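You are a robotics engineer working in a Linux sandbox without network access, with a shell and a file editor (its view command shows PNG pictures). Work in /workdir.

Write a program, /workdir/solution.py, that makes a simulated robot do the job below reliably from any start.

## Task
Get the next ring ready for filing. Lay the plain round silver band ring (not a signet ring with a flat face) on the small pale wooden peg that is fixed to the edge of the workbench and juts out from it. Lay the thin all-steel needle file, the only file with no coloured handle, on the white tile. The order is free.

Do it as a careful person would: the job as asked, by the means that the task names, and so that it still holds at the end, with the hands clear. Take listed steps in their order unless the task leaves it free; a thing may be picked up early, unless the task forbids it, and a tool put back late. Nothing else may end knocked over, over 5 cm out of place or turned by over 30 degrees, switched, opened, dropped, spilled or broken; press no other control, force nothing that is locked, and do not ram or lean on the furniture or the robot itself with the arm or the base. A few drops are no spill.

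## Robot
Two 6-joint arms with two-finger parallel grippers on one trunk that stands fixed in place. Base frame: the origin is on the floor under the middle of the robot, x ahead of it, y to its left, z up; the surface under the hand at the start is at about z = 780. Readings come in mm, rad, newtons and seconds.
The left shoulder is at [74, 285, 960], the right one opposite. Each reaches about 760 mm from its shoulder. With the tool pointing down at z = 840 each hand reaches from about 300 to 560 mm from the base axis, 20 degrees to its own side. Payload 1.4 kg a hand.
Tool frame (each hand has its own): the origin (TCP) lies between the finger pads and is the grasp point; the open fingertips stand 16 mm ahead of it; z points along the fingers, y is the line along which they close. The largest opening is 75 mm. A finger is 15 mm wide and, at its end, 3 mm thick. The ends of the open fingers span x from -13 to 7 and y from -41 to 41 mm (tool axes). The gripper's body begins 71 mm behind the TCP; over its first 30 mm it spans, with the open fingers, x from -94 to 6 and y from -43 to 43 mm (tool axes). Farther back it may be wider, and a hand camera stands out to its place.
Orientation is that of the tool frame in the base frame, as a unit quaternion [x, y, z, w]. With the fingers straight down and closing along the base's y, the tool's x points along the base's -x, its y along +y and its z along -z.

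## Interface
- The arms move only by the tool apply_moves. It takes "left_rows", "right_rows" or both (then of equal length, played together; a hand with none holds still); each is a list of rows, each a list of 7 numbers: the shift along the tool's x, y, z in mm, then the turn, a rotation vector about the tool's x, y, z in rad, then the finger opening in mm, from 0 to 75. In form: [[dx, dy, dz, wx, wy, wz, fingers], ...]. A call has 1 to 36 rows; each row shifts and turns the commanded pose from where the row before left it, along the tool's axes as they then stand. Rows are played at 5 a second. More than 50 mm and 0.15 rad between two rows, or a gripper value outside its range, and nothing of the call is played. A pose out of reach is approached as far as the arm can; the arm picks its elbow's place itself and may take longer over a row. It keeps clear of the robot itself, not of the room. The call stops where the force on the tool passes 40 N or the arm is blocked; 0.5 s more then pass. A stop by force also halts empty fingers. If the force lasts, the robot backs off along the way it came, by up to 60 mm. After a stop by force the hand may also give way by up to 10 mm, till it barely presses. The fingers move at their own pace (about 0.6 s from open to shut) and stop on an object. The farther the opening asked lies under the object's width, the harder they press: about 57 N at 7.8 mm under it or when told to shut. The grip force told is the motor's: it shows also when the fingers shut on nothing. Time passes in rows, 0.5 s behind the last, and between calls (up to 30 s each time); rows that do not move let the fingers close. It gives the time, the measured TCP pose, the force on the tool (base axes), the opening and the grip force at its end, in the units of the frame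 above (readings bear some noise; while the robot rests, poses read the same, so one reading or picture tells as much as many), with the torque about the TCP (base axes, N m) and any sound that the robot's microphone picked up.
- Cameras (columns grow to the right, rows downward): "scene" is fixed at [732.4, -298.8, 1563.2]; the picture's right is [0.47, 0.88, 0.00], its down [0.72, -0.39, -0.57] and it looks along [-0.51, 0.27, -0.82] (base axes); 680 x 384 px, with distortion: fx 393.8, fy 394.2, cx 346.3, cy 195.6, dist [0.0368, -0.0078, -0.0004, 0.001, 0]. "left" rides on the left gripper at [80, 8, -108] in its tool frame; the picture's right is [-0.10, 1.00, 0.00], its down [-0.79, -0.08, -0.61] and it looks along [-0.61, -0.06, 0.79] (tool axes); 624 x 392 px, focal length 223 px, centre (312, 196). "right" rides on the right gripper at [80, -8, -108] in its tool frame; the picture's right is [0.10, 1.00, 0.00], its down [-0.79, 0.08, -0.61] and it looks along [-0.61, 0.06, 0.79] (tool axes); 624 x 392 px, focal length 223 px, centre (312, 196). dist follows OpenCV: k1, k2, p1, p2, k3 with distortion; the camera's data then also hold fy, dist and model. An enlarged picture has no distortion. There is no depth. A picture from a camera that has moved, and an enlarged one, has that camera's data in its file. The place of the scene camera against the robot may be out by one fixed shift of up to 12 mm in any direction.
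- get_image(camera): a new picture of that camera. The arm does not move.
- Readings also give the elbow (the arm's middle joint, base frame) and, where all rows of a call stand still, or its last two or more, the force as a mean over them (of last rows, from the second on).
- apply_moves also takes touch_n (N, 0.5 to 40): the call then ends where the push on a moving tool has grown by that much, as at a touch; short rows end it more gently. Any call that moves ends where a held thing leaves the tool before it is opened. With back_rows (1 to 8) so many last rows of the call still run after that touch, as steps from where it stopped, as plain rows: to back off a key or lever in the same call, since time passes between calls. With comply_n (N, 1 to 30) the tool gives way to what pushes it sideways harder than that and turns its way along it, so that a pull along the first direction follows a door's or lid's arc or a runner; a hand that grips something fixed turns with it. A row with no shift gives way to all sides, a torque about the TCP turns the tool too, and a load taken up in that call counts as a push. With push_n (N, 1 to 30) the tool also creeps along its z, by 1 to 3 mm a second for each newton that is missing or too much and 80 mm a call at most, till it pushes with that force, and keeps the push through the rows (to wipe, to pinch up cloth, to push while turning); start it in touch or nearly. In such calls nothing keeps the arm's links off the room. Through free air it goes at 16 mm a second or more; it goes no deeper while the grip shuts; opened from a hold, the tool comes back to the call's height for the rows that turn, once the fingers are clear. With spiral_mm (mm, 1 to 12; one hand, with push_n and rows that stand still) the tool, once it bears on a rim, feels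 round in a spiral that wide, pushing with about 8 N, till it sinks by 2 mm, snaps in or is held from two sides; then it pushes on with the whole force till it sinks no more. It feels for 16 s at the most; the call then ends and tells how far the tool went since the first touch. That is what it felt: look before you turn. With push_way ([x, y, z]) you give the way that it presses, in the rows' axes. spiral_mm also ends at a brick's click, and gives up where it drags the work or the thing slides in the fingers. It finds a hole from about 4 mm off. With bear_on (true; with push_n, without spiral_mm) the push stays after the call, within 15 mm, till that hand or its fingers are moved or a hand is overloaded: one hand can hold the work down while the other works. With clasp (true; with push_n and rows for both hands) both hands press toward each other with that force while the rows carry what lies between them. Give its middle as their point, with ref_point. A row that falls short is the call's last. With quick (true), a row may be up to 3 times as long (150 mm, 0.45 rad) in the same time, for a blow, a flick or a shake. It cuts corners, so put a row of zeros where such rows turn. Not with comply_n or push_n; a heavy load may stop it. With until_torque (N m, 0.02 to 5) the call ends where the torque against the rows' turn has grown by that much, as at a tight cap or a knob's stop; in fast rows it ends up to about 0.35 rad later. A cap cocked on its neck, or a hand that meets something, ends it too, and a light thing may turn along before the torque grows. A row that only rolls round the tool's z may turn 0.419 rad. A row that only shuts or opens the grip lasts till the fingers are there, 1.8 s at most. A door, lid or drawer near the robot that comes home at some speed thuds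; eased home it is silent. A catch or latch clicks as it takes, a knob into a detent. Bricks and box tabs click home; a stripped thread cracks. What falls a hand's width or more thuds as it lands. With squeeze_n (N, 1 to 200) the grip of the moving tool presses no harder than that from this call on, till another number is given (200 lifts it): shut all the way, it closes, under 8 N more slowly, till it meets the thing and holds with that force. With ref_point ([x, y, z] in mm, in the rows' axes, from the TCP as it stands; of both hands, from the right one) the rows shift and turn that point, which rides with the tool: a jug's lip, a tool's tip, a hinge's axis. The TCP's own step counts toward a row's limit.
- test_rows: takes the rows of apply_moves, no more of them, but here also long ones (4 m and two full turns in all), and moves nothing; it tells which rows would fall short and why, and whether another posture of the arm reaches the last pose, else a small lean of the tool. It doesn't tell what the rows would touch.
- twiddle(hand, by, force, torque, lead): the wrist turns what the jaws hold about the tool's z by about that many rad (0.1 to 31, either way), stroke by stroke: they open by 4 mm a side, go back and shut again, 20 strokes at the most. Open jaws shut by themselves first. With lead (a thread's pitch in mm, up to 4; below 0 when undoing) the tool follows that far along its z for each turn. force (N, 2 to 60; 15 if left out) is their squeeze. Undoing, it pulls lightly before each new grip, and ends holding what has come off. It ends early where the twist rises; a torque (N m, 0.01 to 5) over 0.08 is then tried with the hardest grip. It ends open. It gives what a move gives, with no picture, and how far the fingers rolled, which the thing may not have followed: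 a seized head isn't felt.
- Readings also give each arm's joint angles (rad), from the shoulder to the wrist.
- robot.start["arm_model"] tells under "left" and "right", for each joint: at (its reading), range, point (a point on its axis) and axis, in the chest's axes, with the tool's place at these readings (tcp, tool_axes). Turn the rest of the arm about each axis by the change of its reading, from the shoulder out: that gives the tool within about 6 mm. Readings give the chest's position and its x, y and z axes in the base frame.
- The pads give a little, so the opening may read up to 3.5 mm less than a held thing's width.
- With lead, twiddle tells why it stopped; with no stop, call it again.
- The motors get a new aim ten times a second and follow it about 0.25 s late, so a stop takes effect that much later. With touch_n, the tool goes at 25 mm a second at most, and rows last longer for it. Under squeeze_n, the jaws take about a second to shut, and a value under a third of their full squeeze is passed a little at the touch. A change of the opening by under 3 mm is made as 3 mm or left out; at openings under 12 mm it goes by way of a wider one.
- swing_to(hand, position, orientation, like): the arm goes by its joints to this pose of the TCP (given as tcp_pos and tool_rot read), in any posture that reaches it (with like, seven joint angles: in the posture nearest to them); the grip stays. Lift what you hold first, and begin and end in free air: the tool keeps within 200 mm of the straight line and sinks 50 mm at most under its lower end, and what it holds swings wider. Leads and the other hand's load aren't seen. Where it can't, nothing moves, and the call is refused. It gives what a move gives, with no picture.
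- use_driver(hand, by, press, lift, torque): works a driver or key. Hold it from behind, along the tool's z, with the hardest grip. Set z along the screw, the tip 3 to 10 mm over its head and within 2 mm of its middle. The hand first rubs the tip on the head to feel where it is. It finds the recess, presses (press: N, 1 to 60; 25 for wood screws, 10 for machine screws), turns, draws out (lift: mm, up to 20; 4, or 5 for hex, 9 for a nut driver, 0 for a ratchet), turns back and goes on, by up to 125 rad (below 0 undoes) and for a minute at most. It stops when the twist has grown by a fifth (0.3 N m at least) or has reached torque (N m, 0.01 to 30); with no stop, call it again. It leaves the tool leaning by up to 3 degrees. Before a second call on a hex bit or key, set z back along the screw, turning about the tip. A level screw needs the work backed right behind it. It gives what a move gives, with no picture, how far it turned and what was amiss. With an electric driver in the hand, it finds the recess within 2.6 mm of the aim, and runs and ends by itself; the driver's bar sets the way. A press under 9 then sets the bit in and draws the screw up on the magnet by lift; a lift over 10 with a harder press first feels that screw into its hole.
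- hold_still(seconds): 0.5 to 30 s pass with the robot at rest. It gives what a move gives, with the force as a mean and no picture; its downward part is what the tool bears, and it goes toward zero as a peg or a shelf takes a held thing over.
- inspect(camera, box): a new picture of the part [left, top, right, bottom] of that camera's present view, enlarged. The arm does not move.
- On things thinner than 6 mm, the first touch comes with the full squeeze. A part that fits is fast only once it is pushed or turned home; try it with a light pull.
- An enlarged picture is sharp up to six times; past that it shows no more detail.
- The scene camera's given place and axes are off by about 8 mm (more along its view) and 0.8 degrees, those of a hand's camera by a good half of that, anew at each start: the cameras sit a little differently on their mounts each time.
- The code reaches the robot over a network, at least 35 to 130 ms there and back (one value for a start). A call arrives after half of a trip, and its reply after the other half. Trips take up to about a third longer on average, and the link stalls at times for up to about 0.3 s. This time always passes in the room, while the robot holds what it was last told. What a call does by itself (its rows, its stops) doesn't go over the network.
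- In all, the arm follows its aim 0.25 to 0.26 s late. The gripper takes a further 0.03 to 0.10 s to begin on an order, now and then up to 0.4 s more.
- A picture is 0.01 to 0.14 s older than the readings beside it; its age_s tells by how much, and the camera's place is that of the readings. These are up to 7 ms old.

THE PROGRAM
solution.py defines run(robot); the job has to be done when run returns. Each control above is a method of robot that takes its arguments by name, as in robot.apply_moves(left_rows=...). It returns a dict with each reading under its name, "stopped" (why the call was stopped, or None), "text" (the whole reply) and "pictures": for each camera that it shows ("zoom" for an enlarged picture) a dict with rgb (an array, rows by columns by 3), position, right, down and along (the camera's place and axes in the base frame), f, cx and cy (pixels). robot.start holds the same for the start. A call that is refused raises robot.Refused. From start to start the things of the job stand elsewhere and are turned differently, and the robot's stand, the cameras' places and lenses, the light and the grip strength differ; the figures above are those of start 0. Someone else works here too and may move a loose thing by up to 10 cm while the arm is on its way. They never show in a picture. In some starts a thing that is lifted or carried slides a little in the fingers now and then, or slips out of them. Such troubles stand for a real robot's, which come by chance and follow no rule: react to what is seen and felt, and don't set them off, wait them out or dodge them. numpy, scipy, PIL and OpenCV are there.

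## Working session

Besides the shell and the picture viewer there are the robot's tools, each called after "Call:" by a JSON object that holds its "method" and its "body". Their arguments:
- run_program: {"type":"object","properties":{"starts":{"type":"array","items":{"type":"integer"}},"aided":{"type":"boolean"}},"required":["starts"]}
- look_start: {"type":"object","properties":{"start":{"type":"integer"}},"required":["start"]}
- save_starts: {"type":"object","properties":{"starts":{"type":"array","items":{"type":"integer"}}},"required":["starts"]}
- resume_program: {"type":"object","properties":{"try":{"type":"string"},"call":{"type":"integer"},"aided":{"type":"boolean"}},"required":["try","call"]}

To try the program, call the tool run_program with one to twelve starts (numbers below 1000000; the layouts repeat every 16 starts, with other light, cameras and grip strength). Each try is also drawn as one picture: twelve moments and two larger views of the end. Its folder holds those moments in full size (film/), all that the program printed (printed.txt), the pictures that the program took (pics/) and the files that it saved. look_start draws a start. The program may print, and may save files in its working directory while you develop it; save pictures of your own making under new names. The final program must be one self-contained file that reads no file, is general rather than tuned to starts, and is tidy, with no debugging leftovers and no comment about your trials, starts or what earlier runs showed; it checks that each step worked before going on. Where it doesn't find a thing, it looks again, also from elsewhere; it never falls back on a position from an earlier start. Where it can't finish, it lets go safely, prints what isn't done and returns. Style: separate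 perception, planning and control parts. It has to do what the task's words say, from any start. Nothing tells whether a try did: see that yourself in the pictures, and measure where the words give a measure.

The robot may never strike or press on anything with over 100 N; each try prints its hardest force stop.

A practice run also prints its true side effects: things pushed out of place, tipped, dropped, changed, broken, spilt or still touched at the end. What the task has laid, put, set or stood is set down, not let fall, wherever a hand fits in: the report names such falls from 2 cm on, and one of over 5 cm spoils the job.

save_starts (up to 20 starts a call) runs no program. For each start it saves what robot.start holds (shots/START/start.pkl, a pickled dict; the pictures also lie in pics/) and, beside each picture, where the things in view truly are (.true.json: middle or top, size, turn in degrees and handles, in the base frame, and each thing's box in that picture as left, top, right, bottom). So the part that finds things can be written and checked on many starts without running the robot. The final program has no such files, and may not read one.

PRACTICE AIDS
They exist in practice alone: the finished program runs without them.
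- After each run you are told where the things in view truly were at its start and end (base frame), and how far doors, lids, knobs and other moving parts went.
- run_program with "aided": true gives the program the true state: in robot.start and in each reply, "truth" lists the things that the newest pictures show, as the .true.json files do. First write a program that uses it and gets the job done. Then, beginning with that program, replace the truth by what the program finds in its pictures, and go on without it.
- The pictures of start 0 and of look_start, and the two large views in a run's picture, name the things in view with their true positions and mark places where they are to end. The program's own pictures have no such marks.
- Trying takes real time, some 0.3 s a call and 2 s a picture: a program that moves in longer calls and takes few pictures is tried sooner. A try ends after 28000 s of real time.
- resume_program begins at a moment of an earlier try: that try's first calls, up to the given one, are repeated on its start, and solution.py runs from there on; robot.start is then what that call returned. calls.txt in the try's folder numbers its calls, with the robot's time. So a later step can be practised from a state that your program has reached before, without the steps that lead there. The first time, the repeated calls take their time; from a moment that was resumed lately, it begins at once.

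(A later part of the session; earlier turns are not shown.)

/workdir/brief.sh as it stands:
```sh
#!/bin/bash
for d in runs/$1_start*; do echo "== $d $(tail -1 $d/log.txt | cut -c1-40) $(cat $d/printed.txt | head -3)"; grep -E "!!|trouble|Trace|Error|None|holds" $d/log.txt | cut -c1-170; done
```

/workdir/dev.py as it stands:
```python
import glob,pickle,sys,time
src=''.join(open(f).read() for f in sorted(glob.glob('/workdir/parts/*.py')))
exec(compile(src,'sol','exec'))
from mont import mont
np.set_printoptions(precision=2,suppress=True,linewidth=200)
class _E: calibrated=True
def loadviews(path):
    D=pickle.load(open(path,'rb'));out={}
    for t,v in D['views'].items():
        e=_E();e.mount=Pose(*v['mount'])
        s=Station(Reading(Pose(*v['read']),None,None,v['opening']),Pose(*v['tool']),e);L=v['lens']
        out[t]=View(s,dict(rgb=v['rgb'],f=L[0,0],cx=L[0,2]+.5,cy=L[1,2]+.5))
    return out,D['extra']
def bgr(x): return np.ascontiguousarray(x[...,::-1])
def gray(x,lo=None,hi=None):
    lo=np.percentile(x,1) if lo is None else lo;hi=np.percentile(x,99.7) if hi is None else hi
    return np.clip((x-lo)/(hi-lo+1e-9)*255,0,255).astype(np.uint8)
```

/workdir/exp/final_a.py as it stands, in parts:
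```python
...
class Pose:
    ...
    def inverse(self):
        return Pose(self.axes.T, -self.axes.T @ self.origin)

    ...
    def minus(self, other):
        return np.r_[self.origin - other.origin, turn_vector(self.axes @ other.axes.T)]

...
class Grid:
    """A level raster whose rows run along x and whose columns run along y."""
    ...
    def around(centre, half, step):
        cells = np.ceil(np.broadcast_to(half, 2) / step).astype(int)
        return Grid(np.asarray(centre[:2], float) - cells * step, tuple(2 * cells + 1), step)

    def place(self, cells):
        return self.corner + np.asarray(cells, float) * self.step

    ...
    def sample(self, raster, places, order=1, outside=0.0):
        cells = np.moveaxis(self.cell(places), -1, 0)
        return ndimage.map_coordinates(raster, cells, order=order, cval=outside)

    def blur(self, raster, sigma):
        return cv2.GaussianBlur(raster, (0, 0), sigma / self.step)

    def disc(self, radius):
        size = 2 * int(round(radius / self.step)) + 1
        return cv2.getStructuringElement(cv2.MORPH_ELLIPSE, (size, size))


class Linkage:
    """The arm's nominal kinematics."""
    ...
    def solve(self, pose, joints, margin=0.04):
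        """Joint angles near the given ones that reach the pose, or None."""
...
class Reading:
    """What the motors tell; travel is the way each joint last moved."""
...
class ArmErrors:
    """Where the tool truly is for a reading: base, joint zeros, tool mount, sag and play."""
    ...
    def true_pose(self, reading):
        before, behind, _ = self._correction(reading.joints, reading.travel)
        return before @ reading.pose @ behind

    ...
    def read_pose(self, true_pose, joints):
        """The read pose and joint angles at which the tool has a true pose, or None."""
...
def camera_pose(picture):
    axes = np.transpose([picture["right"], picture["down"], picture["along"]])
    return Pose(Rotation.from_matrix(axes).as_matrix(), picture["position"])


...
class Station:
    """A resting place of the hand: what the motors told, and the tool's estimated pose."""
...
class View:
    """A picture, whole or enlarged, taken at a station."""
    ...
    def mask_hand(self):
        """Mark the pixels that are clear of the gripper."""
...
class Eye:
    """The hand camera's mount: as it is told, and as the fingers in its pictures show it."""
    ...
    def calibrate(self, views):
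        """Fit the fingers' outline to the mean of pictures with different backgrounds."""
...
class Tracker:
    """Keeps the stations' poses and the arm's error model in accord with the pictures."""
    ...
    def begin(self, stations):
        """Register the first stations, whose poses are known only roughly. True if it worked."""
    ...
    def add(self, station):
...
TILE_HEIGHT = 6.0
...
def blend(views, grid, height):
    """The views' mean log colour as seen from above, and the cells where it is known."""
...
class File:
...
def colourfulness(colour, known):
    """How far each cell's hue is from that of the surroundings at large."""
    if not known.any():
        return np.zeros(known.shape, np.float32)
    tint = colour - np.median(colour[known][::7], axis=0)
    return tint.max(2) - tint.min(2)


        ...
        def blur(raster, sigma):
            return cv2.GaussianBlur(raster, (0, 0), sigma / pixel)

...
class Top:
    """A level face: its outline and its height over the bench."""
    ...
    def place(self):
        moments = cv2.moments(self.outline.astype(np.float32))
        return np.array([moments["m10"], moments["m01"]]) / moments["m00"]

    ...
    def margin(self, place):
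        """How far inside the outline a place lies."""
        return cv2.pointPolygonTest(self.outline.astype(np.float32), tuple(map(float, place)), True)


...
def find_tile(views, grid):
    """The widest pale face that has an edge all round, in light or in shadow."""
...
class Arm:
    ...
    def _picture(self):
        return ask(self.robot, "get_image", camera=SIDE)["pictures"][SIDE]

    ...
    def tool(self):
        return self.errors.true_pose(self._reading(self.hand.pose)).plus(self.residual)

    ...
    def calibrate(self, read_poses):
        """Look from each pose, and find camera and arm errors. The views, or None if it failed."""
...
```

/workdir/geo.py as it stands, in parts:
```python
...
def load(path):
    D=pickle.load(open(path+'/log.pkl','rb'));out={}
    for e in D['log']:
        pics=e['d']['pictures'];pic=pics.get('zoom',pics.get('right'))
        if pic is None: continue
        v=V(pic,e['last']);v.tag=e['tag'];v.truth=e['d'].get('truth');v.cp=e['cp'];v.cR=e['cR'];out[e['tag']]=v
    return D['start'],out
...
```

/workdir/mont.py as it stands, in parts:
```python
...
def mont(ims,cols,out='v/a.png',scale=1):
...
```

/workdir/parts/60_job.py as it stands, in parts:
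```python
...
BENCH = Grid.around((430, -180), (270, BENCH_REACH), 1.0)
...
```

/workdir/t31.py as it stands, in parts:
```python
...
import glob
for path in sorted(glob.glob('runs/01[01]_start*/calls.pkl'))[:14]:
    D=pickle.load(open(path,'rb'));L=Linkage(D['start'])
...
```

Call:
{"method": "run_program", "body": {"starts": [106,100]}}

```text
start 106: the program ran to its end; ended at 246 s after 184 calls; force stops 0; side effects: none; picture: runs/018_start106/film.png
truly, at the start (base frame, mm): plain band ring middle [243.0, -166.0, 785.0], turned 62.0 degrees; bench pin middle [198.0, -168.0, 786.0], turned -90.0 degrees; half-round needle file middle [245.0, -115.0, 782.0], turned 107.0 degrees; white tile top [575.0, -97.0, 786.0], turned -94.0 degrees; signet ring middle [283.0, -6.0, 791.0], turned -100.0 degrees; signet ring middle [299.0, -4.0, 790.0], turned 158.0 degrees; signet ring middle [254.0, 29.0, 792.0], turned -96.0 degrees; signet ring middle [268.0, -46.0, 788.0], turned 78.0 degrees; brass wire brush middle [241.0, -223.0, 798.0], turned -165.0 degrees; signet ring middle [281.0, -58.0, 789.0], turned -126.0 degrees; soldering brick middle [281.0, -364.0, 798.0], turned -90.0 degrees; tweezers arm middle [296.0, -251.0, 784.0], turned to 0.0 degrees (shut 0.0, open 4.0); steel tweezers middle [304.0, -247.0, 784.0], turned -1.0 degrees; signet ring middle [267.0, 72.0, 790.0], turned -92.0 degrees; paintbrush middle [357.0, -38.0, 784.0], turned -147.0 degrees; flat-nose pliers middle [350.0, -228.0, 784.0], turned 9.0 degrees
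truly, at the end (base frame, mm): plain band ring middle [199.0, -168.0, 797.0], turned 66.0 degrees; bench pin middle [198.0, -168.0, 786.0], turned -90.0 degrees; half-round needle file middle [577.0, -93.0, 788.0], turned 10.0 degrees; white tile top [575.0, -97.0, 786.0], turned -94.0 degrees; tweezers arm middle [296.0, -251.0, 784.0], turned to 0.0 degrees (shut 0.0, open 4.0); steel tweezers middle [304.0, -247.0, 784.0], turned -1.0 degrees; flat-nose pliers middle [350.0, -228.0, 784.0], turned 9.0 degrees; flat-nose pliers handle middle [350.0, -217.0, 783.0], turned to 0.0 degrees (shut 0.0, open 28.0); brass wire brush middle [241.0, -223.0, 798.0], turned -165.0 degrees; crucible shard middle [302.0, -186.0, 782.0], turned -90.0 degrees; soldering brick middle [281.0, -364.0, 798.0], turned -90.0 degrees; rouge bar middle [370.0, 370.0, 791.0], turned -75.0 degrees; red bottle cap middle [320.0, -145.0, 786.0], turned -90.0 degrees; flat needle file middle [445.0, -238.0, 783.0], turned -86.0 degrees; round needle file middle [467.0, -246.0, 783.0], turned -89.0 degrees; polisher switch middle [455.0, 385.0, 809.0], turned to 13.0 degrees (shut 13.0, open -13.0)
truly, parts that move: tweezers arm turns from 0 (shut) to 4 (open) degrees: 0 at the start, 0 to 0 on the way, 0 at the end; flat-nose pliers handle turns from 0 (shut) to 28 (open) degrees: 0 at the start, 0 to 0 on the way, 0 at the end; polisher switch turns from 13 (shut) to -13 (open) degrees: 13 at the start, 13 to 13 on the way, 13 at the end; polishing mop turns from 0 (shut) to 360 (open) degrees: -0 at the start, -0 to -0 on the way, -0 at the end; round-nose pliers handle turns from 0 (shut) to 28 (open) degrees: 0 at the start, 0 to 0 on the way, 0 at the end; catch drawer slides from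 0 (shut) to 270 (open) mm: 0 at the start, 0 to 0 on the way, 0 at the end

start 100: the program ran to its end; ended at 216 s after 157 calls; force stops 0; side effects: none; picture: runs/018_start100/film.png
truly, at the start (base frame, mm): plain band ring middle [233.0, -159.0, 785.0], turned 113.0 degrees; bench pin middle [198.0, -168.0, 786.0], turned -90.0 degrees; half-round needle file middle [245.0, -115.0, 782.0], turned 107.0 degrees; white tile top [575.0, -97.0, 786.0], turned -94.0 degrees; signet ring middle [283.0, -6.0, 791.0], turned -100.0 degrees; signet ring middle [299.0, -4.0, 790.0], turned 158.0 degrees; signet ring middle [254.0, 29.0, 792.0], turned -96.0 degrees; signet ring middle [268.0, -46.0, 788.0], turned 78.0 degrees; signet ring middle [267.0, 72.0, 790.0], turned -92.0 degrees; signet ring middle [281.0, -58.0, 789.0], turned -126.0 degrees; soldering brick middle [281.0, -364.0, 798.0], turned -90.0 degrees; paintbrush middle [357.0, -38.0, 784.0], turned -147.0 degrees; flat-nose pliers middle [350.0, -228.0, 784.0], turned 9.0 degrees; tweezers arm middle [296.0, -251.0, 784.0], turned to 0.0 degrees (shut 0.0, open 4.0); steel tweezers middle [304.0, -247.0, 784.0], turned -1.0 degrees; flat-nose pliers handle middle [350.0, -217.0, 783.0], turned to 0.0 degrees (shut 0.0, open 28.0)
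truly, at the end (base frame, mm): plain band ring middle [199.0, -168.0, 797.0], turned 113.0 degrees; bench pin middle [198.0, -168.0, 786.0], turned -90.0 degrees; half-round needle file middle [577.0, -94.0, 788.0], turned 10.0 degrees; white tile top [575.0, -97.0, 786.0], turned -94.0 degrees; tweezers arm middle [296.0, -251.0, 784.0], turned to 0.0 degrees (shut 0.0, open 4.0); flat-nose pliers middle [350.0, -228.0, 784.0], turned 9.0 degrees; steel tweezers middle [304.0, -247.0, 784.0], turned -1.0 degrees; flat-nose pliers handle middle [350.0, -217.0, 783.0], turned to 0.0 degrees (shut 0.0, open 28.0); brass wire brush middle [241.0, -224.0, 798.0], turned -165.0 degrees; crucible shard middle [302.0, -186.0, 782.0], turned -90.0 degrees; soldering brick middle [281.0, -364.0, 798.0], turned -90.0 degrees; rouge bar middle [370.0, 370.0, 791.0], turned -75.0 degrees; red bottle cap middle [320.0, -145.0, 786.0], turned -90.0 degrees; flat needle file middle [445.0, -238.0, 783.0], turned -86.0 degrees; round needle file middle [467.0, -246.0, 783.0], turned -89.0 degrees; square needle file middle [489.0, -254.0, 783.0], turned -92.0 degrees
truly, parts that move: tweezers arm turns from 0 (shut) to 4 (open) degrees: 0 at the start, 0 to 0 on the way, 0 at the end; flat-nose pliers handle turns from 0 (shut) to 28 (open) degrees: 0 at the start, 0 to 0 on the way, 0 at the end; round-nose pliers handle turns from 0 (shut) to 28 (open) degrees: 0 at the start, 0 to 0 on the way, 0 at the end; polishing mop turns from 0 (shut) to 360 (open) degrees: -0 at the start, -0 to -0 on the way, -0 at the end; polisher switch turns from 13 (shut) to -13 (open) degrees: 13 at the start, 13 to 13 on the way, 13 at the end; catch drawer slides from 0 (shut) to 270 (open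) mm: 0 at the start, 0 to 0 on the way, 0 at the end
```

```bash
cd /workdir && ./brief.sh 018; tail -25 runs/018_start106/log.txt | cut -c1-200; ls runs/017_start106/pics/*.png | wc -l; ls runs/017_start106/pics/*.png | xargs -n1 basename | tr '\n' ' '; cat runs/017_start106/pics/173_right.json; echo; cat mont.py; cat runs/017_start100/calls.txt | awk '{printf "%s:%s ", $1, substr($4,1,4)}'
```

```text
== runs/018_start100 [216 c157 v58] cpu 53.259 
[74 c51 v23] holds [(20, -25, 33, 0, 0.0), (20, -25, 42, 0, (0.3))] 0
[141 c108 v41] holds [((107.0), 22, 20, 0.0, (0.0)), (10, 22, 18, 0.0, (3.2))] 12
== runs/018_start106 [246 c184 v69] cpu 72.063 
[75 c51 v23] holds [(15, -25, 33, 0, (0.5)), (20, -25, 42, 0, (0.1))] 0
[131 c101 v41] holds [((106.5), 22, 20, 0.0, (0.0)), (10, 22, 18, 0.0, (3.2))] 12
[164 c119 v46] tile seen None 1.9
[90 c61 v27] grip 20.1 [ 0.1 -0.1 -0.1]
[90 c62 v27] carry [([ 244.7, -164.4,  818.3]), ([ 244.7, -164.4,  818.3]), ([ 233.1, -165.6,  818.3]), ([ 221.6, -166.9,  818.3]), ([ 200.6, -166.9,  818.3])]
[94 c66 v29] sight ring Ring(place=([ 197.6, -171.2]), base=(19.226), score=0.299) [0.  0.2]
[108 c76 v29] touch [-0.8 -0.5 -0.3] 20.1 [-1.4 -0.3 -6. ]
[122 c89 v35] measured Ring(place=([ 197.2, -167.9]), base=(10.0), score=0.379)
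[122 c89 v35] ring Ring(place=([ 197.2, -167.9]), base=(10.0), score=0.379)
[131 c99 v41] measured File(place=([ 242.5, -113.6]), yaw=(106.5), base=0.0, score=0.440)
[131 c99 v41] file File(place=([ 242.5, -113.6]), yaw=(106.5), base=0.0, score=0.440)
[131 c101 v41] holds [((106.5), 22, 20, 0.0, (0.0)), (10, 22, 18, 0.0, (3.2))] 12
[138 c104 v43] sight file File(place=([ 242.6, -114. ]), yaw=(106.0), base=0.0, score=0.398) [ 0.1 -0.4]
[143 c106 v43] settled 14 [-0.5  0.1 -0.1] [-2.5 -0.4 -2.7]
[143 c108 v45] sight file File(place=([ 242.6, -114. ]), yaw=(106.0), base=0.0, score=0.391) [ 0.1 -0.4]
[145 c109 v45] settled 5 [0.1 0.5 0. ] [-2.3 -0.  -2.6]
[152 c114 v45] touch [ 0.3 -0.1  0.8] [-1.9 -0.4 -7.7]
[155 c115 v45] grip 1.9 [-0.8 -0.5  0.6]
[155 c116 v45] carry [([ 247.4, -127.3,  841.5]), ([ 247.4, -127.3,  841.5]), ([ 405.3, -110.3,  841.5]), ([563.3, -93.2, 841.5]), ([563.3, -93.2, 841.5])]
[164 c119 v46] tile seen None 1.9
[176 c126 v46] touch [-0.5  0.2  0.3] 1.9 [ -1.7  -1.6 -12.2]
[178 c127 v46] eased [ 0.8  0.6 -0.6]
[231 c173 v63] tile [578.  -90.9] 6397.5
[231 c173 v63] measured File(place=([574.6, -91.2]), yaw=(9.5), base=6.0, score=0.391)
[231 c173 v63] file File(place=([574.6, -91.2]), yaw=(9.5), base=6.0, score=0.391)
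[242 c183 v69] measured Ring(place=([ 197.5, -167.7]), base=(10.0), score=0.377)
[242 c183 v69] ring Ring(place=([ 197.5, -167.7]), base=(10.0), score=0.377)
[246 c184 v69] cpu 72.063
58
000_left.png 000_right.png 000_scene.png 004_right.png 006_right.png 008_right.png 011_right.png 013_right.png 017_right.png 021_right.png 024_right.png 028_right.png 031_right.png 035_right.png 039_right.png 040_zoom.png 043_right.png 044_zoom.png 046_right.png 047_zoom.png 051_right.png 052_zoom.png 054_right.png 055_zoom.png 058_right.png 059_zoom.png 063_right.png 064_zoom.png 068_right.png 069_zoom.png 078_right.png 079_zoom.png 099_right.png 100_zoom.png 102_right.png 103_zoom.png 105_right.png 107_zoom.png 110_right.png 111_zoom.png 114_right.png 115_zoom.png 117_right.png 118_zoom.png 123_right.png 124_zoom.png 126_right.png 127_zoom.png 141_right.png 162_right.png 163_zoom.png 166_right.png 167_zoom.png 169_right.png 170_zoom.png 173_right.png 177_right.png 180_right.png {"position": [274.7, -225.1, 1030.7], "right": [-0.0816, 0.9965, 0.0168], "down": [0.975, 0.0763, 0.2092], "along": [0.2071, 0.0335, -0.9777], "f": 223.4, "cx": 312.0, "cy": 196.0, "age_s": 0.037}
import sys,cv2,numpy as np
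def mont(ims,cols,out='v/a.png',scale=1):
    ims=[cv2.imread(i) if isinstance(i,str) else i for i in ims]
    ims=[cv2.cvtColor(i,cv2.COLOR_GRAY2BGR) if i.ndim==2 else i for i in ims]
    if scale!=1: ims=[cv2.resize(i,None,fx=scale,fy=scale,interpolation=cv2.INTER_AREA if scale<1 else cv2.INTER_CUBIC) for i in ims]
    h=max(i.shape[0] for i in ims);w=max(i.shape[1] for i in ims)
    rows=(len(ims)+cols-1)//cols
    M=np.zeros((rows*h,cols*w,3),np.uint8)
    for k,i in enumerate(ims): M[k//cols*h:k//cols*h+i.shape[0],k%cols*w:k%cols*w+i.shape[1]]=i
    cv2.imwrite(out,M)
if __name__=='__main__': mont(sys.argv[2:],int(sys.argv[1]))
1:appl 2:appl 3:get_ 4:appl 5:get_ 6:appl 7:get_ 8:appl 9:get_ 10:appl 11:get_ 12:test 13:appl 14:get_ 15:test 16:appl 17:get_ 18:test 19:appl 20:get_ 21:test 22:appl 23:get_ 24:test 25:appl 26:get_ 27:test 28:appl 29:get_ 30:test 31:appl 32:get_ 33:insp 34:appl 35:get_ 36:insp 37:appl 38:get_ 39:insp 40:test 41:appl 42:get_ 43:insp 44:appl 45:get_ 46:insp 47:appl 48:get_ 49:insp 50:test 51:test 52:appl 53:get_ 54:insp 55:appl 56:appl 57:appl 58:appl 59:appl 60:get_ 61:insp 62:appl 63:appl 64:appl 65:test 66:appl 67:appl 68:get_ 69:insp 70:appl 71:appl 72:appl 73:appl 74:appl 75:appl 76:appl 77:appl 78:appl 79:appl 80:test 81:appl 82:appl 83:get_ 84:insp 85:appl 86:get_ 87:insp 88:appl 89:get_ 90:insp 91:test 92:appl 93:get_ 94:insp 95:appl 96:get_ 97:insp 98:appl 99:get_ 100:insp 101:test 102:test 103:appl 104:get_ 105:insp 106:appl 107:appl 108:get_ 109:insp 110:appl 111:appl 112:appl 113:test 114:appl 115:appl 116:get_ 117:insp 118:appl 119:get_ 120:insp 121:appl 122:get_ 123:insp 124:test 125:appl 126:get_ 127:insp 128:appl 129:get_ 130:insp 131:appl 132:get_ 133:insp 134:test 135:test 136:appl 137:get_ 138:insp 139:appl 140:get_ 141:insp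 142:appl 143:appl 144:appl 145:appl 146:appl 147:appl 148:appl 149:appl 150:appl 151:appl 152:test 153:appl 154:appl 155:get_ 156:insp 157:appl 158:get_ 159:insp 160:appl 161:get_ 162:insp 163:test 164:test 165:test 166:appl 167:get_ 168:insp 169:appl 170:get_ 171:insp 172:appl 173:appl 174:appl 175:appl 176:appl 177:appl 178:appl 179:appl 180:appl 181:appl 182:test 183:appl 184:appl 185:get_ 186:insp 187:appl 188:get_ 189:insp 190:appl 191:get_ 192:insp 193:test 194:test 195:test 196:appl 197:get_ 198:insp 199:appl 200:appl 201:appl 202:appl 203:appl 204:get_ 205:insp 206:appl 207:appl 208:appl 209:appl 210:appl 211:appl 212:appl 213:appl 214:appl 215:test 216:appl 217:appl 218:get_ 219:appl 220:appl 221:appl 222:appl 223:appl 224:appl 225:appl 226:appl 227:appl 228:appl 229:test 230:appl 231:appl 232:get_ 233:insp 234:appl 235:get_ 236:insp 237:appl 238:get_ 239:insp 240:test 241:appl 242:get_ 243:insp 244:appl 245:get_ 246:insp 247:appl 248:get_ 249:insp 250:appl 
```

```bash
cd /workdir && cat > t42.py <<'EOF'
from dev import *
import json
def pic(p):
    d=json.load(open(p[:-4]+'.json'));d['rgb']=cv2.imread(p)[...,::-1].copy();return d
def replay(run,startpkl,openings={},verbose=True,upto=999):
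    D=pickle.load(open(startpkl,'rb'));start=D['start']
    V=pickle.load(open(startpkl.replace('calls','views'),'rb'))['views']
    link=Linkage(start);err=ArmErrors(link);tr=Tracker(err)
    ps=[p for p in sorted(glob.glob(f'runs/{run}/pics/*_right.png')) if '000_' not in p]
    P=[pic(p) for p in ps]
    tool0=Pose(*V[0]['read'])
    cam=[c for c in D['calls'] if c[0]=='get_image']
    eye=Eye([Pose(*V[k]['read']) for k in range(5)],[pic(p) for p in [q for q in sorted(glob.glob(startpkl.replace('calls.pkl','pics/*_right.png'))) if '000_' not in q][:5]])
    j=link.rest;travel=np.zeros(6);sts=[]
    for p,pp in zip(P,ps):
        n=int(pp.split('/')[-1][:3])
        pose=camera_pose(p)@eye.told.inverse()
        j2=link.solve(pose,j,0.0)
        if j2 is None: print('no ik',pp);continue
        ch=j2-j;j=j2;travel=np.where(np.abs(ch)>0.0025,np.sign(ch),travel)
        r=Reading(pose,j,travel,openings.get(n,75.))
        st=Station(r,err.true_pose(r),eye);st.overview=View(st,p);st.n=n;sts.append(st)
        if len(sts)==5:
            print(eye.calibrate([s.overview for s in sts]))
            for s in sts:s.overview.mask_hand()
            print(tr.begin(sts))
        elif len(sts)>5:
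            k=len(tr.ties);before=st.tool
            tr.add(st)
            if verbose: print(n,[len(t.weights) for t in tr.ties[k:]],st.tool.origin,st.tool.minus(before)*[1,1,1,57,57,57],'|z|max %.1f'%np.abs((err.values-err.MEAN)/err.SPREAD).max())
        if n>=upto: break
    return sts,tr
if __name__=='__main__':
    sts,tr=replay('017_start106','runs/018_start106/calls.pkl',{63:33,68:33,78:20,123:20,126:20,141:2})
EOF
python3 t42.py; python3 mont.py 3 runs/017_start106/pics/{141,162,166,169,173,177,180}_right.png
```

```text
True
True
17 [377, 323, 212, 176] [ 368.09 -218.62  881.97] [ 0.29 -0.12 -0.79  0.09 -0.11 -0.05] |z|max 1.1
21 [414, 368, 202, 267] [371.47 -92.18 882.52] [ 0.04  0.25 -0.36  0.06 -0.04 -0.06] |z|max 1.2
24 [306, 183, 177, 162] [447.55 -88.03 894.26] [-0.86 -0.84 -0.01 -0.06  0.21  0.04] |z|max 1.3
28 [248, 116, 140, 143] [ 449.86 -219.18  885.93] [-0.31 -0.22  0.19 -0.1   0.03 -0.02] |z|max 1.2
31 [109, 155, 113, 38] [ 519.66 -182.56  884.25] [ 0.13  0.03 -0.26  0.04 -0.03  0.02] |z|max 1.3
35 [99, 195, 137, 70] [ 522.13 -101.62  884.52] [ 0.2   0.24 -0.43 -0.02 -0.04  0.02] |z|max 1.4
39 [408, 362, 306, 184] [ 242.67 -106.47  866.55] [ 0.01 -0.01  0.01 -0.02  0.   -0.  ] |z|max 1.4
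43 [437, 390, 355, 313] [ 239.54 -146.58  869.04] [ 0.17  0.09  0.19 -0.01 -0.    0.03] |z|max 1.4
46 [460, 526, 378, 319] [ 251.38 -190.52  868.74] [ 0.08 -0.18 -0.02  0.01  0.01 -0.01] |z|max 1.4
51 [568, 476, 463, 413] [ 293.5  -189.78  871.49] [-0.4   0.05  0.2   0.01  0.04 -0.02] |z|max 1.4
54 [502, 556, 597, 455] [ 286.42 -150.92  871.27] [ 0.1  -0.31 -0.09 -0.03  0.03  0.  ] |z|max 1.3
58 [576, 482, 450, 414] [ 276.39 -106.58  870.99] [ 0.07 -0.08 -0.12 -0.03  0.02  0.  ] |z|max 1.3
63 [371, 398, 381, 334] [ 245.19 -163.8   835.22] [ 0.35 -0.31  0.28  0.06 -0.05 -0.06] |z|max 1.3
68 [405, 275, 293, 292] [ 244.36 -164.44  810.1 ] [-0.18 -0.04 -0.18 -0.02  0.07  0.07] |z|max 1.4
78 [227, 196, 213, 185] [ 200.   -169.88  816.38] [-0.16 -0.45 -0.2  -0.03  0.02  0.01] |z|max 1.4
99 [650, 445, 396, 359] [ 241.19 -107.58  870.69] [-0.14 -0.35 -0.   -0.02  0.06 -0.02] |z|max 1.4
102 [776, 445, 420, 398] [ 238.33 -147.23  868.91] [ 0.01  0.02 -0.2  -0.01 -0.    0.  ] |z|max 1.4
105 [827, 427, 431, 460] [ 248.73 -190.93  869.06] [-0.14  0.03 -0.11  0.01  0.01 -0.02] |z|max 1.4
110 [650, 575, 521, 469] [ 297.52 -140.78  872.34] [ 0.04 -0.02  0.01 -0.02 -0.02 -0.03] |z|max 1.4
114 [553, 479, 566, 425] [286.22 -95.15 871.85] [-0.17  0.14 -0.07 -0.01 -0.03  0.01] |z|max 1.4
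117 [406, 308, 325, 287] [275.38 -52.2  872.88] [ 0.04  0.07  0.07 -0.02  0.01  0.03] |z|max 1.4
123 [81, 130, 130, 211] [ 247.71 -128.32  851.26] [ 1.13 -1.2   0.11  0.14 -0.14 -0.32] |z|max 1.9
126 [210, 65, 79, 95] [ 243.99 -126.17  810.8 ] [-0.83  0.08  0.06 -0.07  0.1   0.06] |z|max 1.6
141 [179, 143, 97, 104] [563.93 -90.11 846.7 ] [ 0.34  0.12 -0.13 -0.07 -0.04  0.06] |z|max 1.5
162 [153, 189, 182, 151] [ 544.67 -128.84  864.06] [ 0.34  0.11 -0.21  0.04 -0.03  0.09] |z|max 1.5
166 [211, 177, 246, 120] [541.88 -86.87 875.95] [-0.06  0.44  0.04 -0.04  0.02  0.03] |z|max 1.5
169 [238, 213, 153, 186] [537.32 -41.6  875.57] [-0.19  0.33 -0.01 -0.03  0.05  0.04] |z|max 1.5
173 [901, 452, 402, 484] [ 301.15 -219.6   896.42] [-0.11  0.31 -0.02 -0.   -0.02  0.01] |z|max 1.5
177 [1045, 497, 504, 501] [ 300.18 -153.65  901.53] [-0.24 -0.15 -0.03  0.    0.01  0.01] |z|max 1.5
180 [962, 518, 523, 525] [301.22 -82.62 902.53] [-0.18 -0.06 -0.08  0.01  0.   -0.01] |z|max 1.5
```

View /workdir/v/a.png

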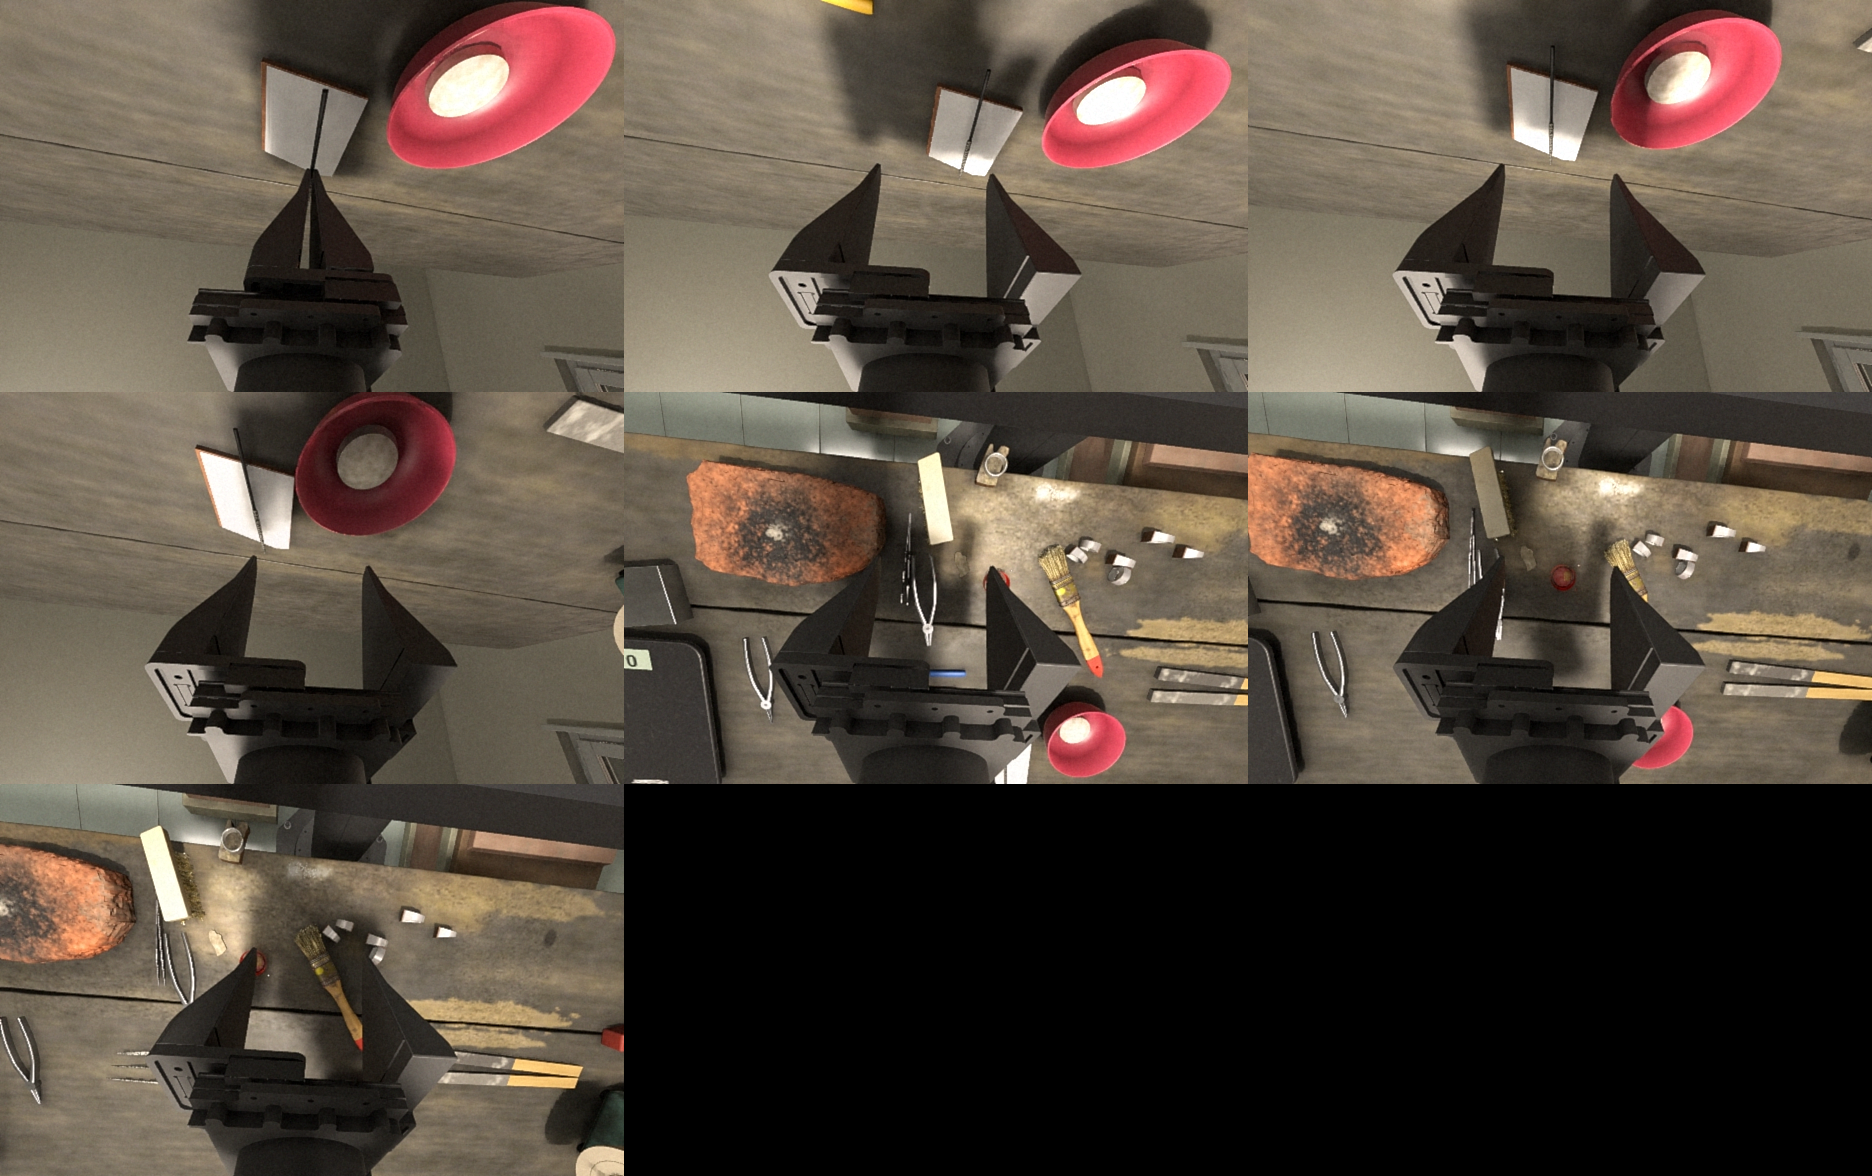

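```bash
cd /workdir && cat > t43.py <<'EOF'
from t42 import *
sts,tr=replay('017_start106','runs/018_start106/calls.pkl',{63:33,68:33,78:20,123:20,126:20,141:2},False)
link=tr.errors.linkage
print(link.limits.T)
for s in sts:
    j=s.reading.joints;m=np.minimum(j-link.limits[:,0],link.limits[:,1]-j)
    print(s.n,j,'margin %.3f joint %d'%(m.min(),m.argmin()),tr.errors.read_pose(tr.errors.true_pose(s.reading),j) is not None)
pickle.dump([(s.n,s.overview.rgb,s.overview.lens,(s.tool.axes,s.tool.origin),(s.eye.mount.axes,s.eye.mount.origin),s.reading.opening) for s in sts],open('/tmp/s106.pkl','wb'))
EOF
python3 t43.py
```

```text
True
True
[[-2.58 -1.54  0.03 -1.54  0.03 -2.06]
 [ 3.02  2.06  3.05  1.54  3.11  2.06]]
4 [0.22 0.52 1.65 1.39 1.48 0.2 ] margin 0.148 joint 3 True
6 [0.4  0.6  1.53 1.42 1.41 0.36] margin 0.120 joint 3 True
8 [0.56 0.71 1.32 1.47 1.35 0.51] margin 0.063 joint 3 True
11 [0.67 0.65 1.58 1.35 1.5  0.14] margin 0.184 joint 3 True
13 [0.37 0.5  1.84 1.23 1.42 0.33] margin 0.303 joint 3 True
17 [0.21 0.57 1.53 1.22 1.54 0.22] margin 0.316 joint 3 True
21 [0.54 0.78 1.17 1.36 1.53 0.29] margin 0.180 joint 3 True
24 [0.49 0.82 0.99 1.24 1.58 0.16] margin 0.296 joint 3 True
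28 [0.19 0.64 1.34 1.09 1.59 0.2 ] margin 0.442 joint 3 True
31 [0.26 0.72 1.21 0.91 1.65 0.26] margin 0.628 joint 3 True
35 [0.41 0.8  1.08 0.9  1.6  0.09] margin 0.635 joint 3 True
39 [0.66 0.6  1.67 1.29 1.41 0.38] margin 0.247 joint 3 True
43 [0.56 0.53 1.79 1.27 1.44 0.29] margin 0.266 joint 3 True
46 [0.43 0.5  1.84 1.26 1.5  0.17] margin 0.277 joint 3 True
51 [0.37 0.6  1.65 1.32 1.51 0.16] margin 0.211 joint 3 True
54 [0.48 0.63 1.59 1.34 1.47 0.26] margin 0.195 joint 3 True
58 [0.6  0.67 1.52 1.36 1.42 0.36] margin 0.177 joint 3 True
63 [0.54 0.58 1.85 1.14 1.49 0.19] margin 0.392 joint 3 True
68 [0.55 0.64 1.88 1.07 1.49 0.19] margin 0.469 joint 3 True
78 [0.61 0.52 2.06 1.01 1.47 0.25] margin 0.530 joint 3 True
99 [0.66 0.58 1.67 1.29 1.41 0.38] margin 0.242 joint 3 True
102 [0.56 0.53 1.79 1.27 1.44 0.29] margin 0.266 joint 3 True
105 [0.43 0.49 1.85 1.26 1.5  0.17] margin 0.276 joint 3 True
110 [0.51 0.69 1.49 1.39 1.48 0.23] margin 0.151 joint 3 True
114 [0.62 0.74 1.4  1.41 1.43 0.33] margin 0.125 joint 3 True
117 [0.72 0.8  1.28 1.45 1.39 0.42] margin 0.084 joint 3 True
123 [ 0.68 -0.01  2.35  0.64  1.22 -1.14] margin 0.706 joint 2 True
126 [ 0.7   0.1   2.43  0.46  1.22 -1.13] margin 0.625 joint 2 True
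141 [0.4  1.01 0.84 0.9  1.66 0.23] margin 0.640 joint 3 True
162 [0.35 0.8  1.16 0.76 1.67 0.23] margin 0.775 joint 3 True
166 [0.43 0.83 1.06 0.81 1.7  0.3 ] margin 0.726 joint 3 True
169 [0.52 0.93 0.88 0.91 1.74 0.38] margin 0.631 joint 3 True
173 [0.23 0.55 1.62 1.41 1.49 0.22] margin 0.128 joint 3 True
177 [0.4  0.6  1.51 1.44 1.42 0.38] margin 0.097 joint 3 True
180 [0.56 0.72 1.3  1.5  1.35 0.52] margin 0.038 joint 3 False
```

```bash
cd /workdir && cat > t44.py <<'EOF'
from dev import *
from dev import _E
def load106():
    out={}
    for n,rgb,L,tool,mount,op in pickle.load(open('/tmp/s106.pkl','rb')):
        e=_E();e.mount=Pose(*mount);s=Station(Reading(None,None,None,op),Pose(*tool),e)
        out[n]=View(s,dict(rgb=rgb,f=L[0,0],cx=L[0,2]+.5,cy=L[1,2]+.5))
    return out
def dbg(views,grid):
    colour, known = blend(views, grid, TILE_HEIGHT)
    shade = cv2.morphologyEx(grid.blur(colour.mean(2), 1.0), cv2.MORPH_CLOSE, grid.disc(5))
    cf=grid.blur(colourfulness(colour, known), 1.0)
    print('median',np.median(shade[known]),np.median(colour[known],axis=0),'tile',colour[160,160],colour[140,150],colour[180,150],'cf',cf[140,150],cf[180,150],known.mean())
    t=find_tile(views,grid);print(t and (t.place,t.area,t.margin(t.place)))
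    return [bgr(np.clip(np.exp(colour)-12,0,255).astype(np.uint8)*known[...,None]),gray(shade,3.5,5.6),gray(cf,0,0.9)]
if __name__=='__main__':
    V=load106();g=Grid.around((575,-92),160,1.0)
    ims=dbg([V[162],V[166],V[169]],g)+dbg([V[141]],g)
    W,ex=loadviews('runs/018_start106/views.pkl')
    ims+=dbg([W[46],W[48],W[50]],g)
    mont(ims,3)
EOF
python3 t44.py
```

```text
median 4.8928475 [5.02 4.88 4.73] tile [4.14 4.05 3.92] [5.32 5.27 5.21] [5.51 5.49 5.45] cf 0.18327814 0.23162837 0.7204996069525723
None
median 4.8644767 [4.99 4.84 4.69] tile [5.04 4.98 4.92] [5.05 5.   4.94] [5.1  5.05 4.98] cf 0.16840594 0.17479168 0.6584466377461399
None
median 4.839062 [4.96 4.83 4.67] tile [3.73 3.63 3.46] [5.22 5.17 5.11] [5.47 5.45 5.42] cf 0.1720952 0.22717132 0.7194417756038858
None
```

View /workdir/v/a.png

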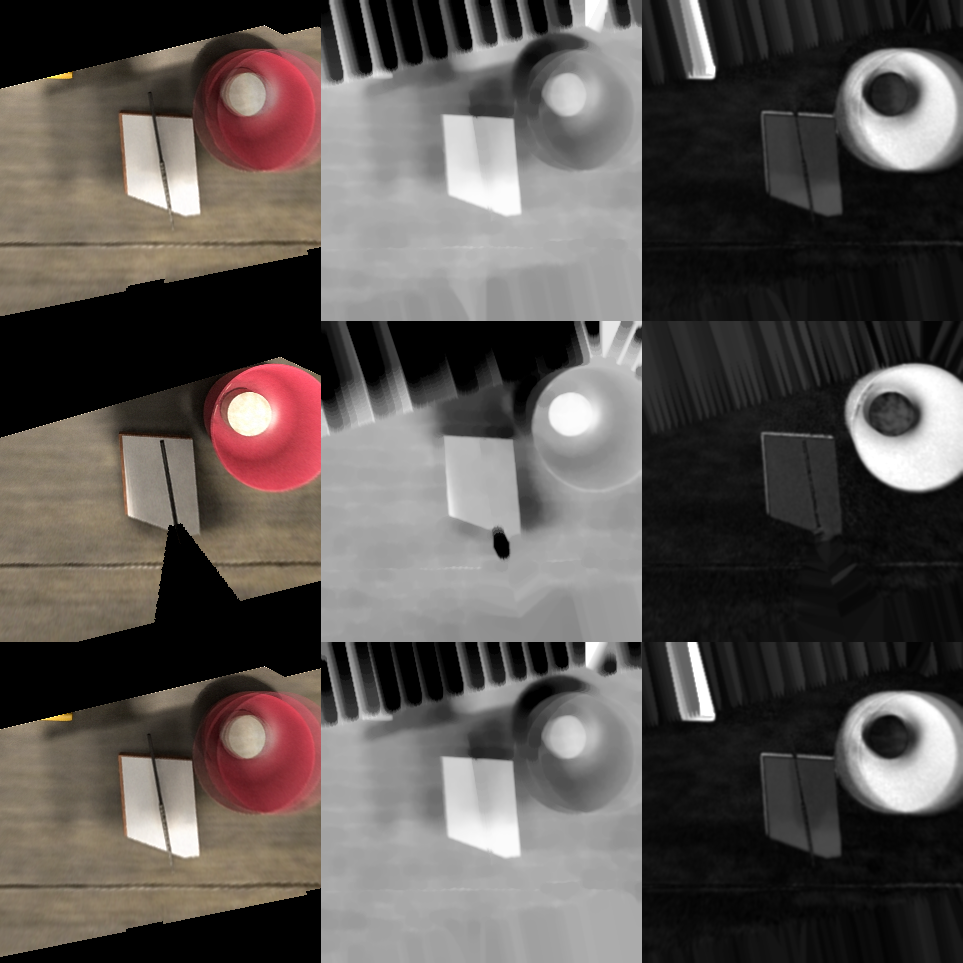

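```bash
cd /workdir && cat > t45.py <<'EOF'
from t44 import *
V=load106();grid=Grid.around((575,-92),160,1.0)
for views in ([V[162],V[166],V[169]],[V[141]]):
    colour, known = blend(views, grid, TILE_HEIGHT)
    shade = cv2.morphologyEx(grid.blur(colour.mean(2), 1.0), cv2.MORPH_CLOSE, grid.disc(5))
    edges = cv2.morphologyEx(shade, cv2.MORPH_GRADIENT, grid.disc(2))
    plain = known & (grid.blur(colourfulness(colour, known), 1.0) < 0.45)
    plain = cv2.morphologyEx(plain.astype(np.uint8), cv2.MORPH_CLOSE, grid.disc(5))
    ims=[]
    for level in np.median(shade[known]) + np.arange(0.1, 0.8, 0.05):
        pale = cv2.morphologyEx(plain * (shade > level), cv2.MORPH_OPEN, grid.disc(8))
        o=[];ims.append(pale*255)
        for contour in cv2.findContours(pale, cv2.RETR_EXTERNAL, cv2.CHAIN_APPROX_NONE)[0]:
            face = Top(grid.place(contour[:, 0, ::-1]), TILE_HEIGHT)
            if 1500 < face.area:
                o.append((face.area,round(float(np.minimum(grid.sample(edges, face.outline) / 0.25, 1).mean()),2),round(face.margin(face.place),1)))
        print('%.2f'%level,o)
EOF
python3 t45.py
```

```text
4.99 [(6096.5, 0.78, 17.9)]
5.04 [(5376.5, 0.84, 5.3)]
5.09 [(4947.0, 0.87, 4.3)]
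5.14 [(4578.5, 0.88, 2.7)]
5.19 [(4206.5, 0.83, 2.2)]
5.24 [(3880.0, 0.77, 2.7)]
5.29 [(2943.0, 0.73, 5.6)]
5.34 [(2335.5, 0.76, 8.2)]
5.39 [(2068.5, 0.74, 8.0)]
5.44 [(1817.5, 0.69, 6.5)]
5.49 []
5.54 []
5.59 []
5.64 []
4.96 [(3507.5, 0.63, 14.2), (1825.5, 0.94, 21.1)]
5.01 [(1957.5, 0.47, -0.2), (1818.5, 0.94, 21.0)]
5.06 [(1807.5, 0.94, 21.0)]
5.11 [(1787.0, 0.94, 20.8)]
5.16 [(1747.0, 0.95, 20.1)]
5.21 [(1689.5, 0.96, 19.8)]
5.26 [(1624.5, 0.96, 19.8)]
5.31 [(1562.5, 0.96, 19.8)]
5.36 []
5.41 []
5.46 []
5.51 []
5.56 []
5.61 []
```

```bash
cd /workdir && cat > t46.py <<'EOF'
from t44 import *
import os
def cands(views,grid,k,hull,lo=0.1):
    colour, known = blend(views, grid, TILE_HEIGHT)
    if not known.any(): return []
    white=colour.mean(2)+k*np.clip(colour[...,2]-colour[...,0]-np.median((colour[...,2]-colour[...,0])[known]),-0.25,0.25)
    shade = cv2.morphologyEx(grid.blur(white, 1.0), cv2.MORPH_CLOSE, grid.disc(5))
    edges = cv2.morphologyEx(shade, cv2.MORPH_GRADIENT, grid.disc(2))
    plain = known & (grid.blur(colourfulness(colour, known), 1.0) < 0.45)
    plain = cv2.morphologyEx(plain.astype(np.uint8), cv2.MORPH_CLOSE, grid.disc(5))
    found=[]
    for level in np.median(shade[known]) + np.arange(lo, 1.0, 0.05):
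        pale = cv2.morphologyEx(plain * (shade > level), cv2.MORPH_OPEN, grid.disc(8))
        for contour in cv2.findContours(pale, cv2.RETR_EXTERNAL, cv2.CHAIN_APPROX_NONE)[0]:
            face = Top(grid.place(contour[:, 0, ::-1]), TILE_HEIGHT)
            if 4000 < face.area < 12000:
                edged = np.minimum(grid.sample(edges, face.outline) / 0.25, 1).mean()
                if hull:
                    h=Top(grid.place(cv2.convexHull(contour)[:,0,::-1]),TILE_HEIGHT)
                    found.append((edged*h.margin(h.place)*face.area/h.area,h))
                else: found.append((edged * face.margin(face.place), face))
    return found
sets=[]
V=load106();sets+=[('106c',[V[162],V[166],V[169]],0),('106s',[V[141]],2)]
def gen():
    yield from sets
    for p in sorted(glob.glob('runs/01[0-8]_*/views.pkl')):
        if '014' in p: continue
        W,ex=loadviews(p);n=p[5:-10]
        wide=[v for v in W.values() if v.lens[0,0]<260]
        yield n,wide[:11],1
        far=[v for v in wide[11:] if v.station.tool.origin[0]>525]
        s=[v for v in far if v.station.reading.opening<10]
        if s: yield n,s[:1],2
        c=[v for v in far if v.station.reading.opening>60]
        if len(c)>=3: yield n,c[-3:],0
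VAR=[(0,0),(0,1),(1.5,1),(2.5,1)]
R={0:[],1:[],2:[]}
for n,views,kind in gen():
    grid=BENCH if kind==1 else Grid.around((575,-92),160,1.0)
    row=[]
    for k,h in VAR:
        f=cands(views,grid,k,h)
        t=[(s,x) for s,x in f if np.linalg.norm(x.place-(575,-94))<30];o=[s for s,x in f if np.linalg.norm(x.place-(575,-94))>=30]
        b=max(t,key=lambda p:p[0],default=None)
        row.append((b[0] if b else 0,max(o,default=0),b[1].area if b else np.nan))
    R[kind].append(row)
for kind,rows in R.items():
    a=np.array(rows);print(['close','survey','single'][kind],len(a))
    for i,v in enumerate(VAR): print('  ',v,'true low',np.sort(a[:,i,0])[:5],'false high',np.sort(a[:,i,1])[-3:],'area',np.nanpercentile(a[:,i,2],[0,50,100]))
EOF
timeout 570 python3 t46.py
```

```text
close 40
   (0, 0) true low [13.95 16.17 31.21 32.46 32.72] false high [0. 0. 0.] area [6096.5 6317.  6601. ]
   (0, 1) true low [25.18 25.61 31.42 32.6  32.69] false high [0. 0. 0.] area [5878.   6476.25 6648.5 ]
   (1.5, 1) true low [32.86 32.88 32.9  32.91 32.94] false high [4.49 4.6  4.73] area [6323.5  6510.75 6749.  ]
   (2.5, 1) true low [32.76 32.85 32.93 32.99 33.01] false high [5.42 7.17 8.17] area [6334. 6566. 6782.]
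survey 42
   (0, 0) true low [33.28 33.35 33.46 33.53 33.54] false high [15.3  16.9  17.08] area [6279. 6491. 6666.]
   (0, 1) true low [33.46 33.55 33.6  33.61 33.62] false high [24.27 24.76 24.91] area [6325.  6623.5 6799. ]
   (1.5, 1) true low [33.53 33.6  33.62 33.63 33.64] false high [19.91 20.33 20.35] area [6377.   6674.75 6881.5 ]
   (2.5, 1) true low [33.55 33.58 33.61 33.63 33.64] false high [20.96 20.98 22.53] area [6397.5 6684.5 6898.5]
single 42
   (0, 0) true low [ 0.    9.4  22.03 22.58 25.24] false high [0. 0. 0.] area [4309.5 5959.  6235.5]
   (0, 1) true low [ 0.   14.96 23.29 27.98 28.13] false high [0. 0. 0.] area [4918.  6109.  6428.5]
   (1.5, 1) true low [28.17 28.54 29.09 29.33 31.22] false high [ 9.14 10.29 11.48] area [5470.  6171.5 6345. ]
   (2.5, 1) true low [28.34 28.86 29.84 29.89 31.39] false high [11.46 11.95 12.26] area [5489.  6189.  6383.5]
```

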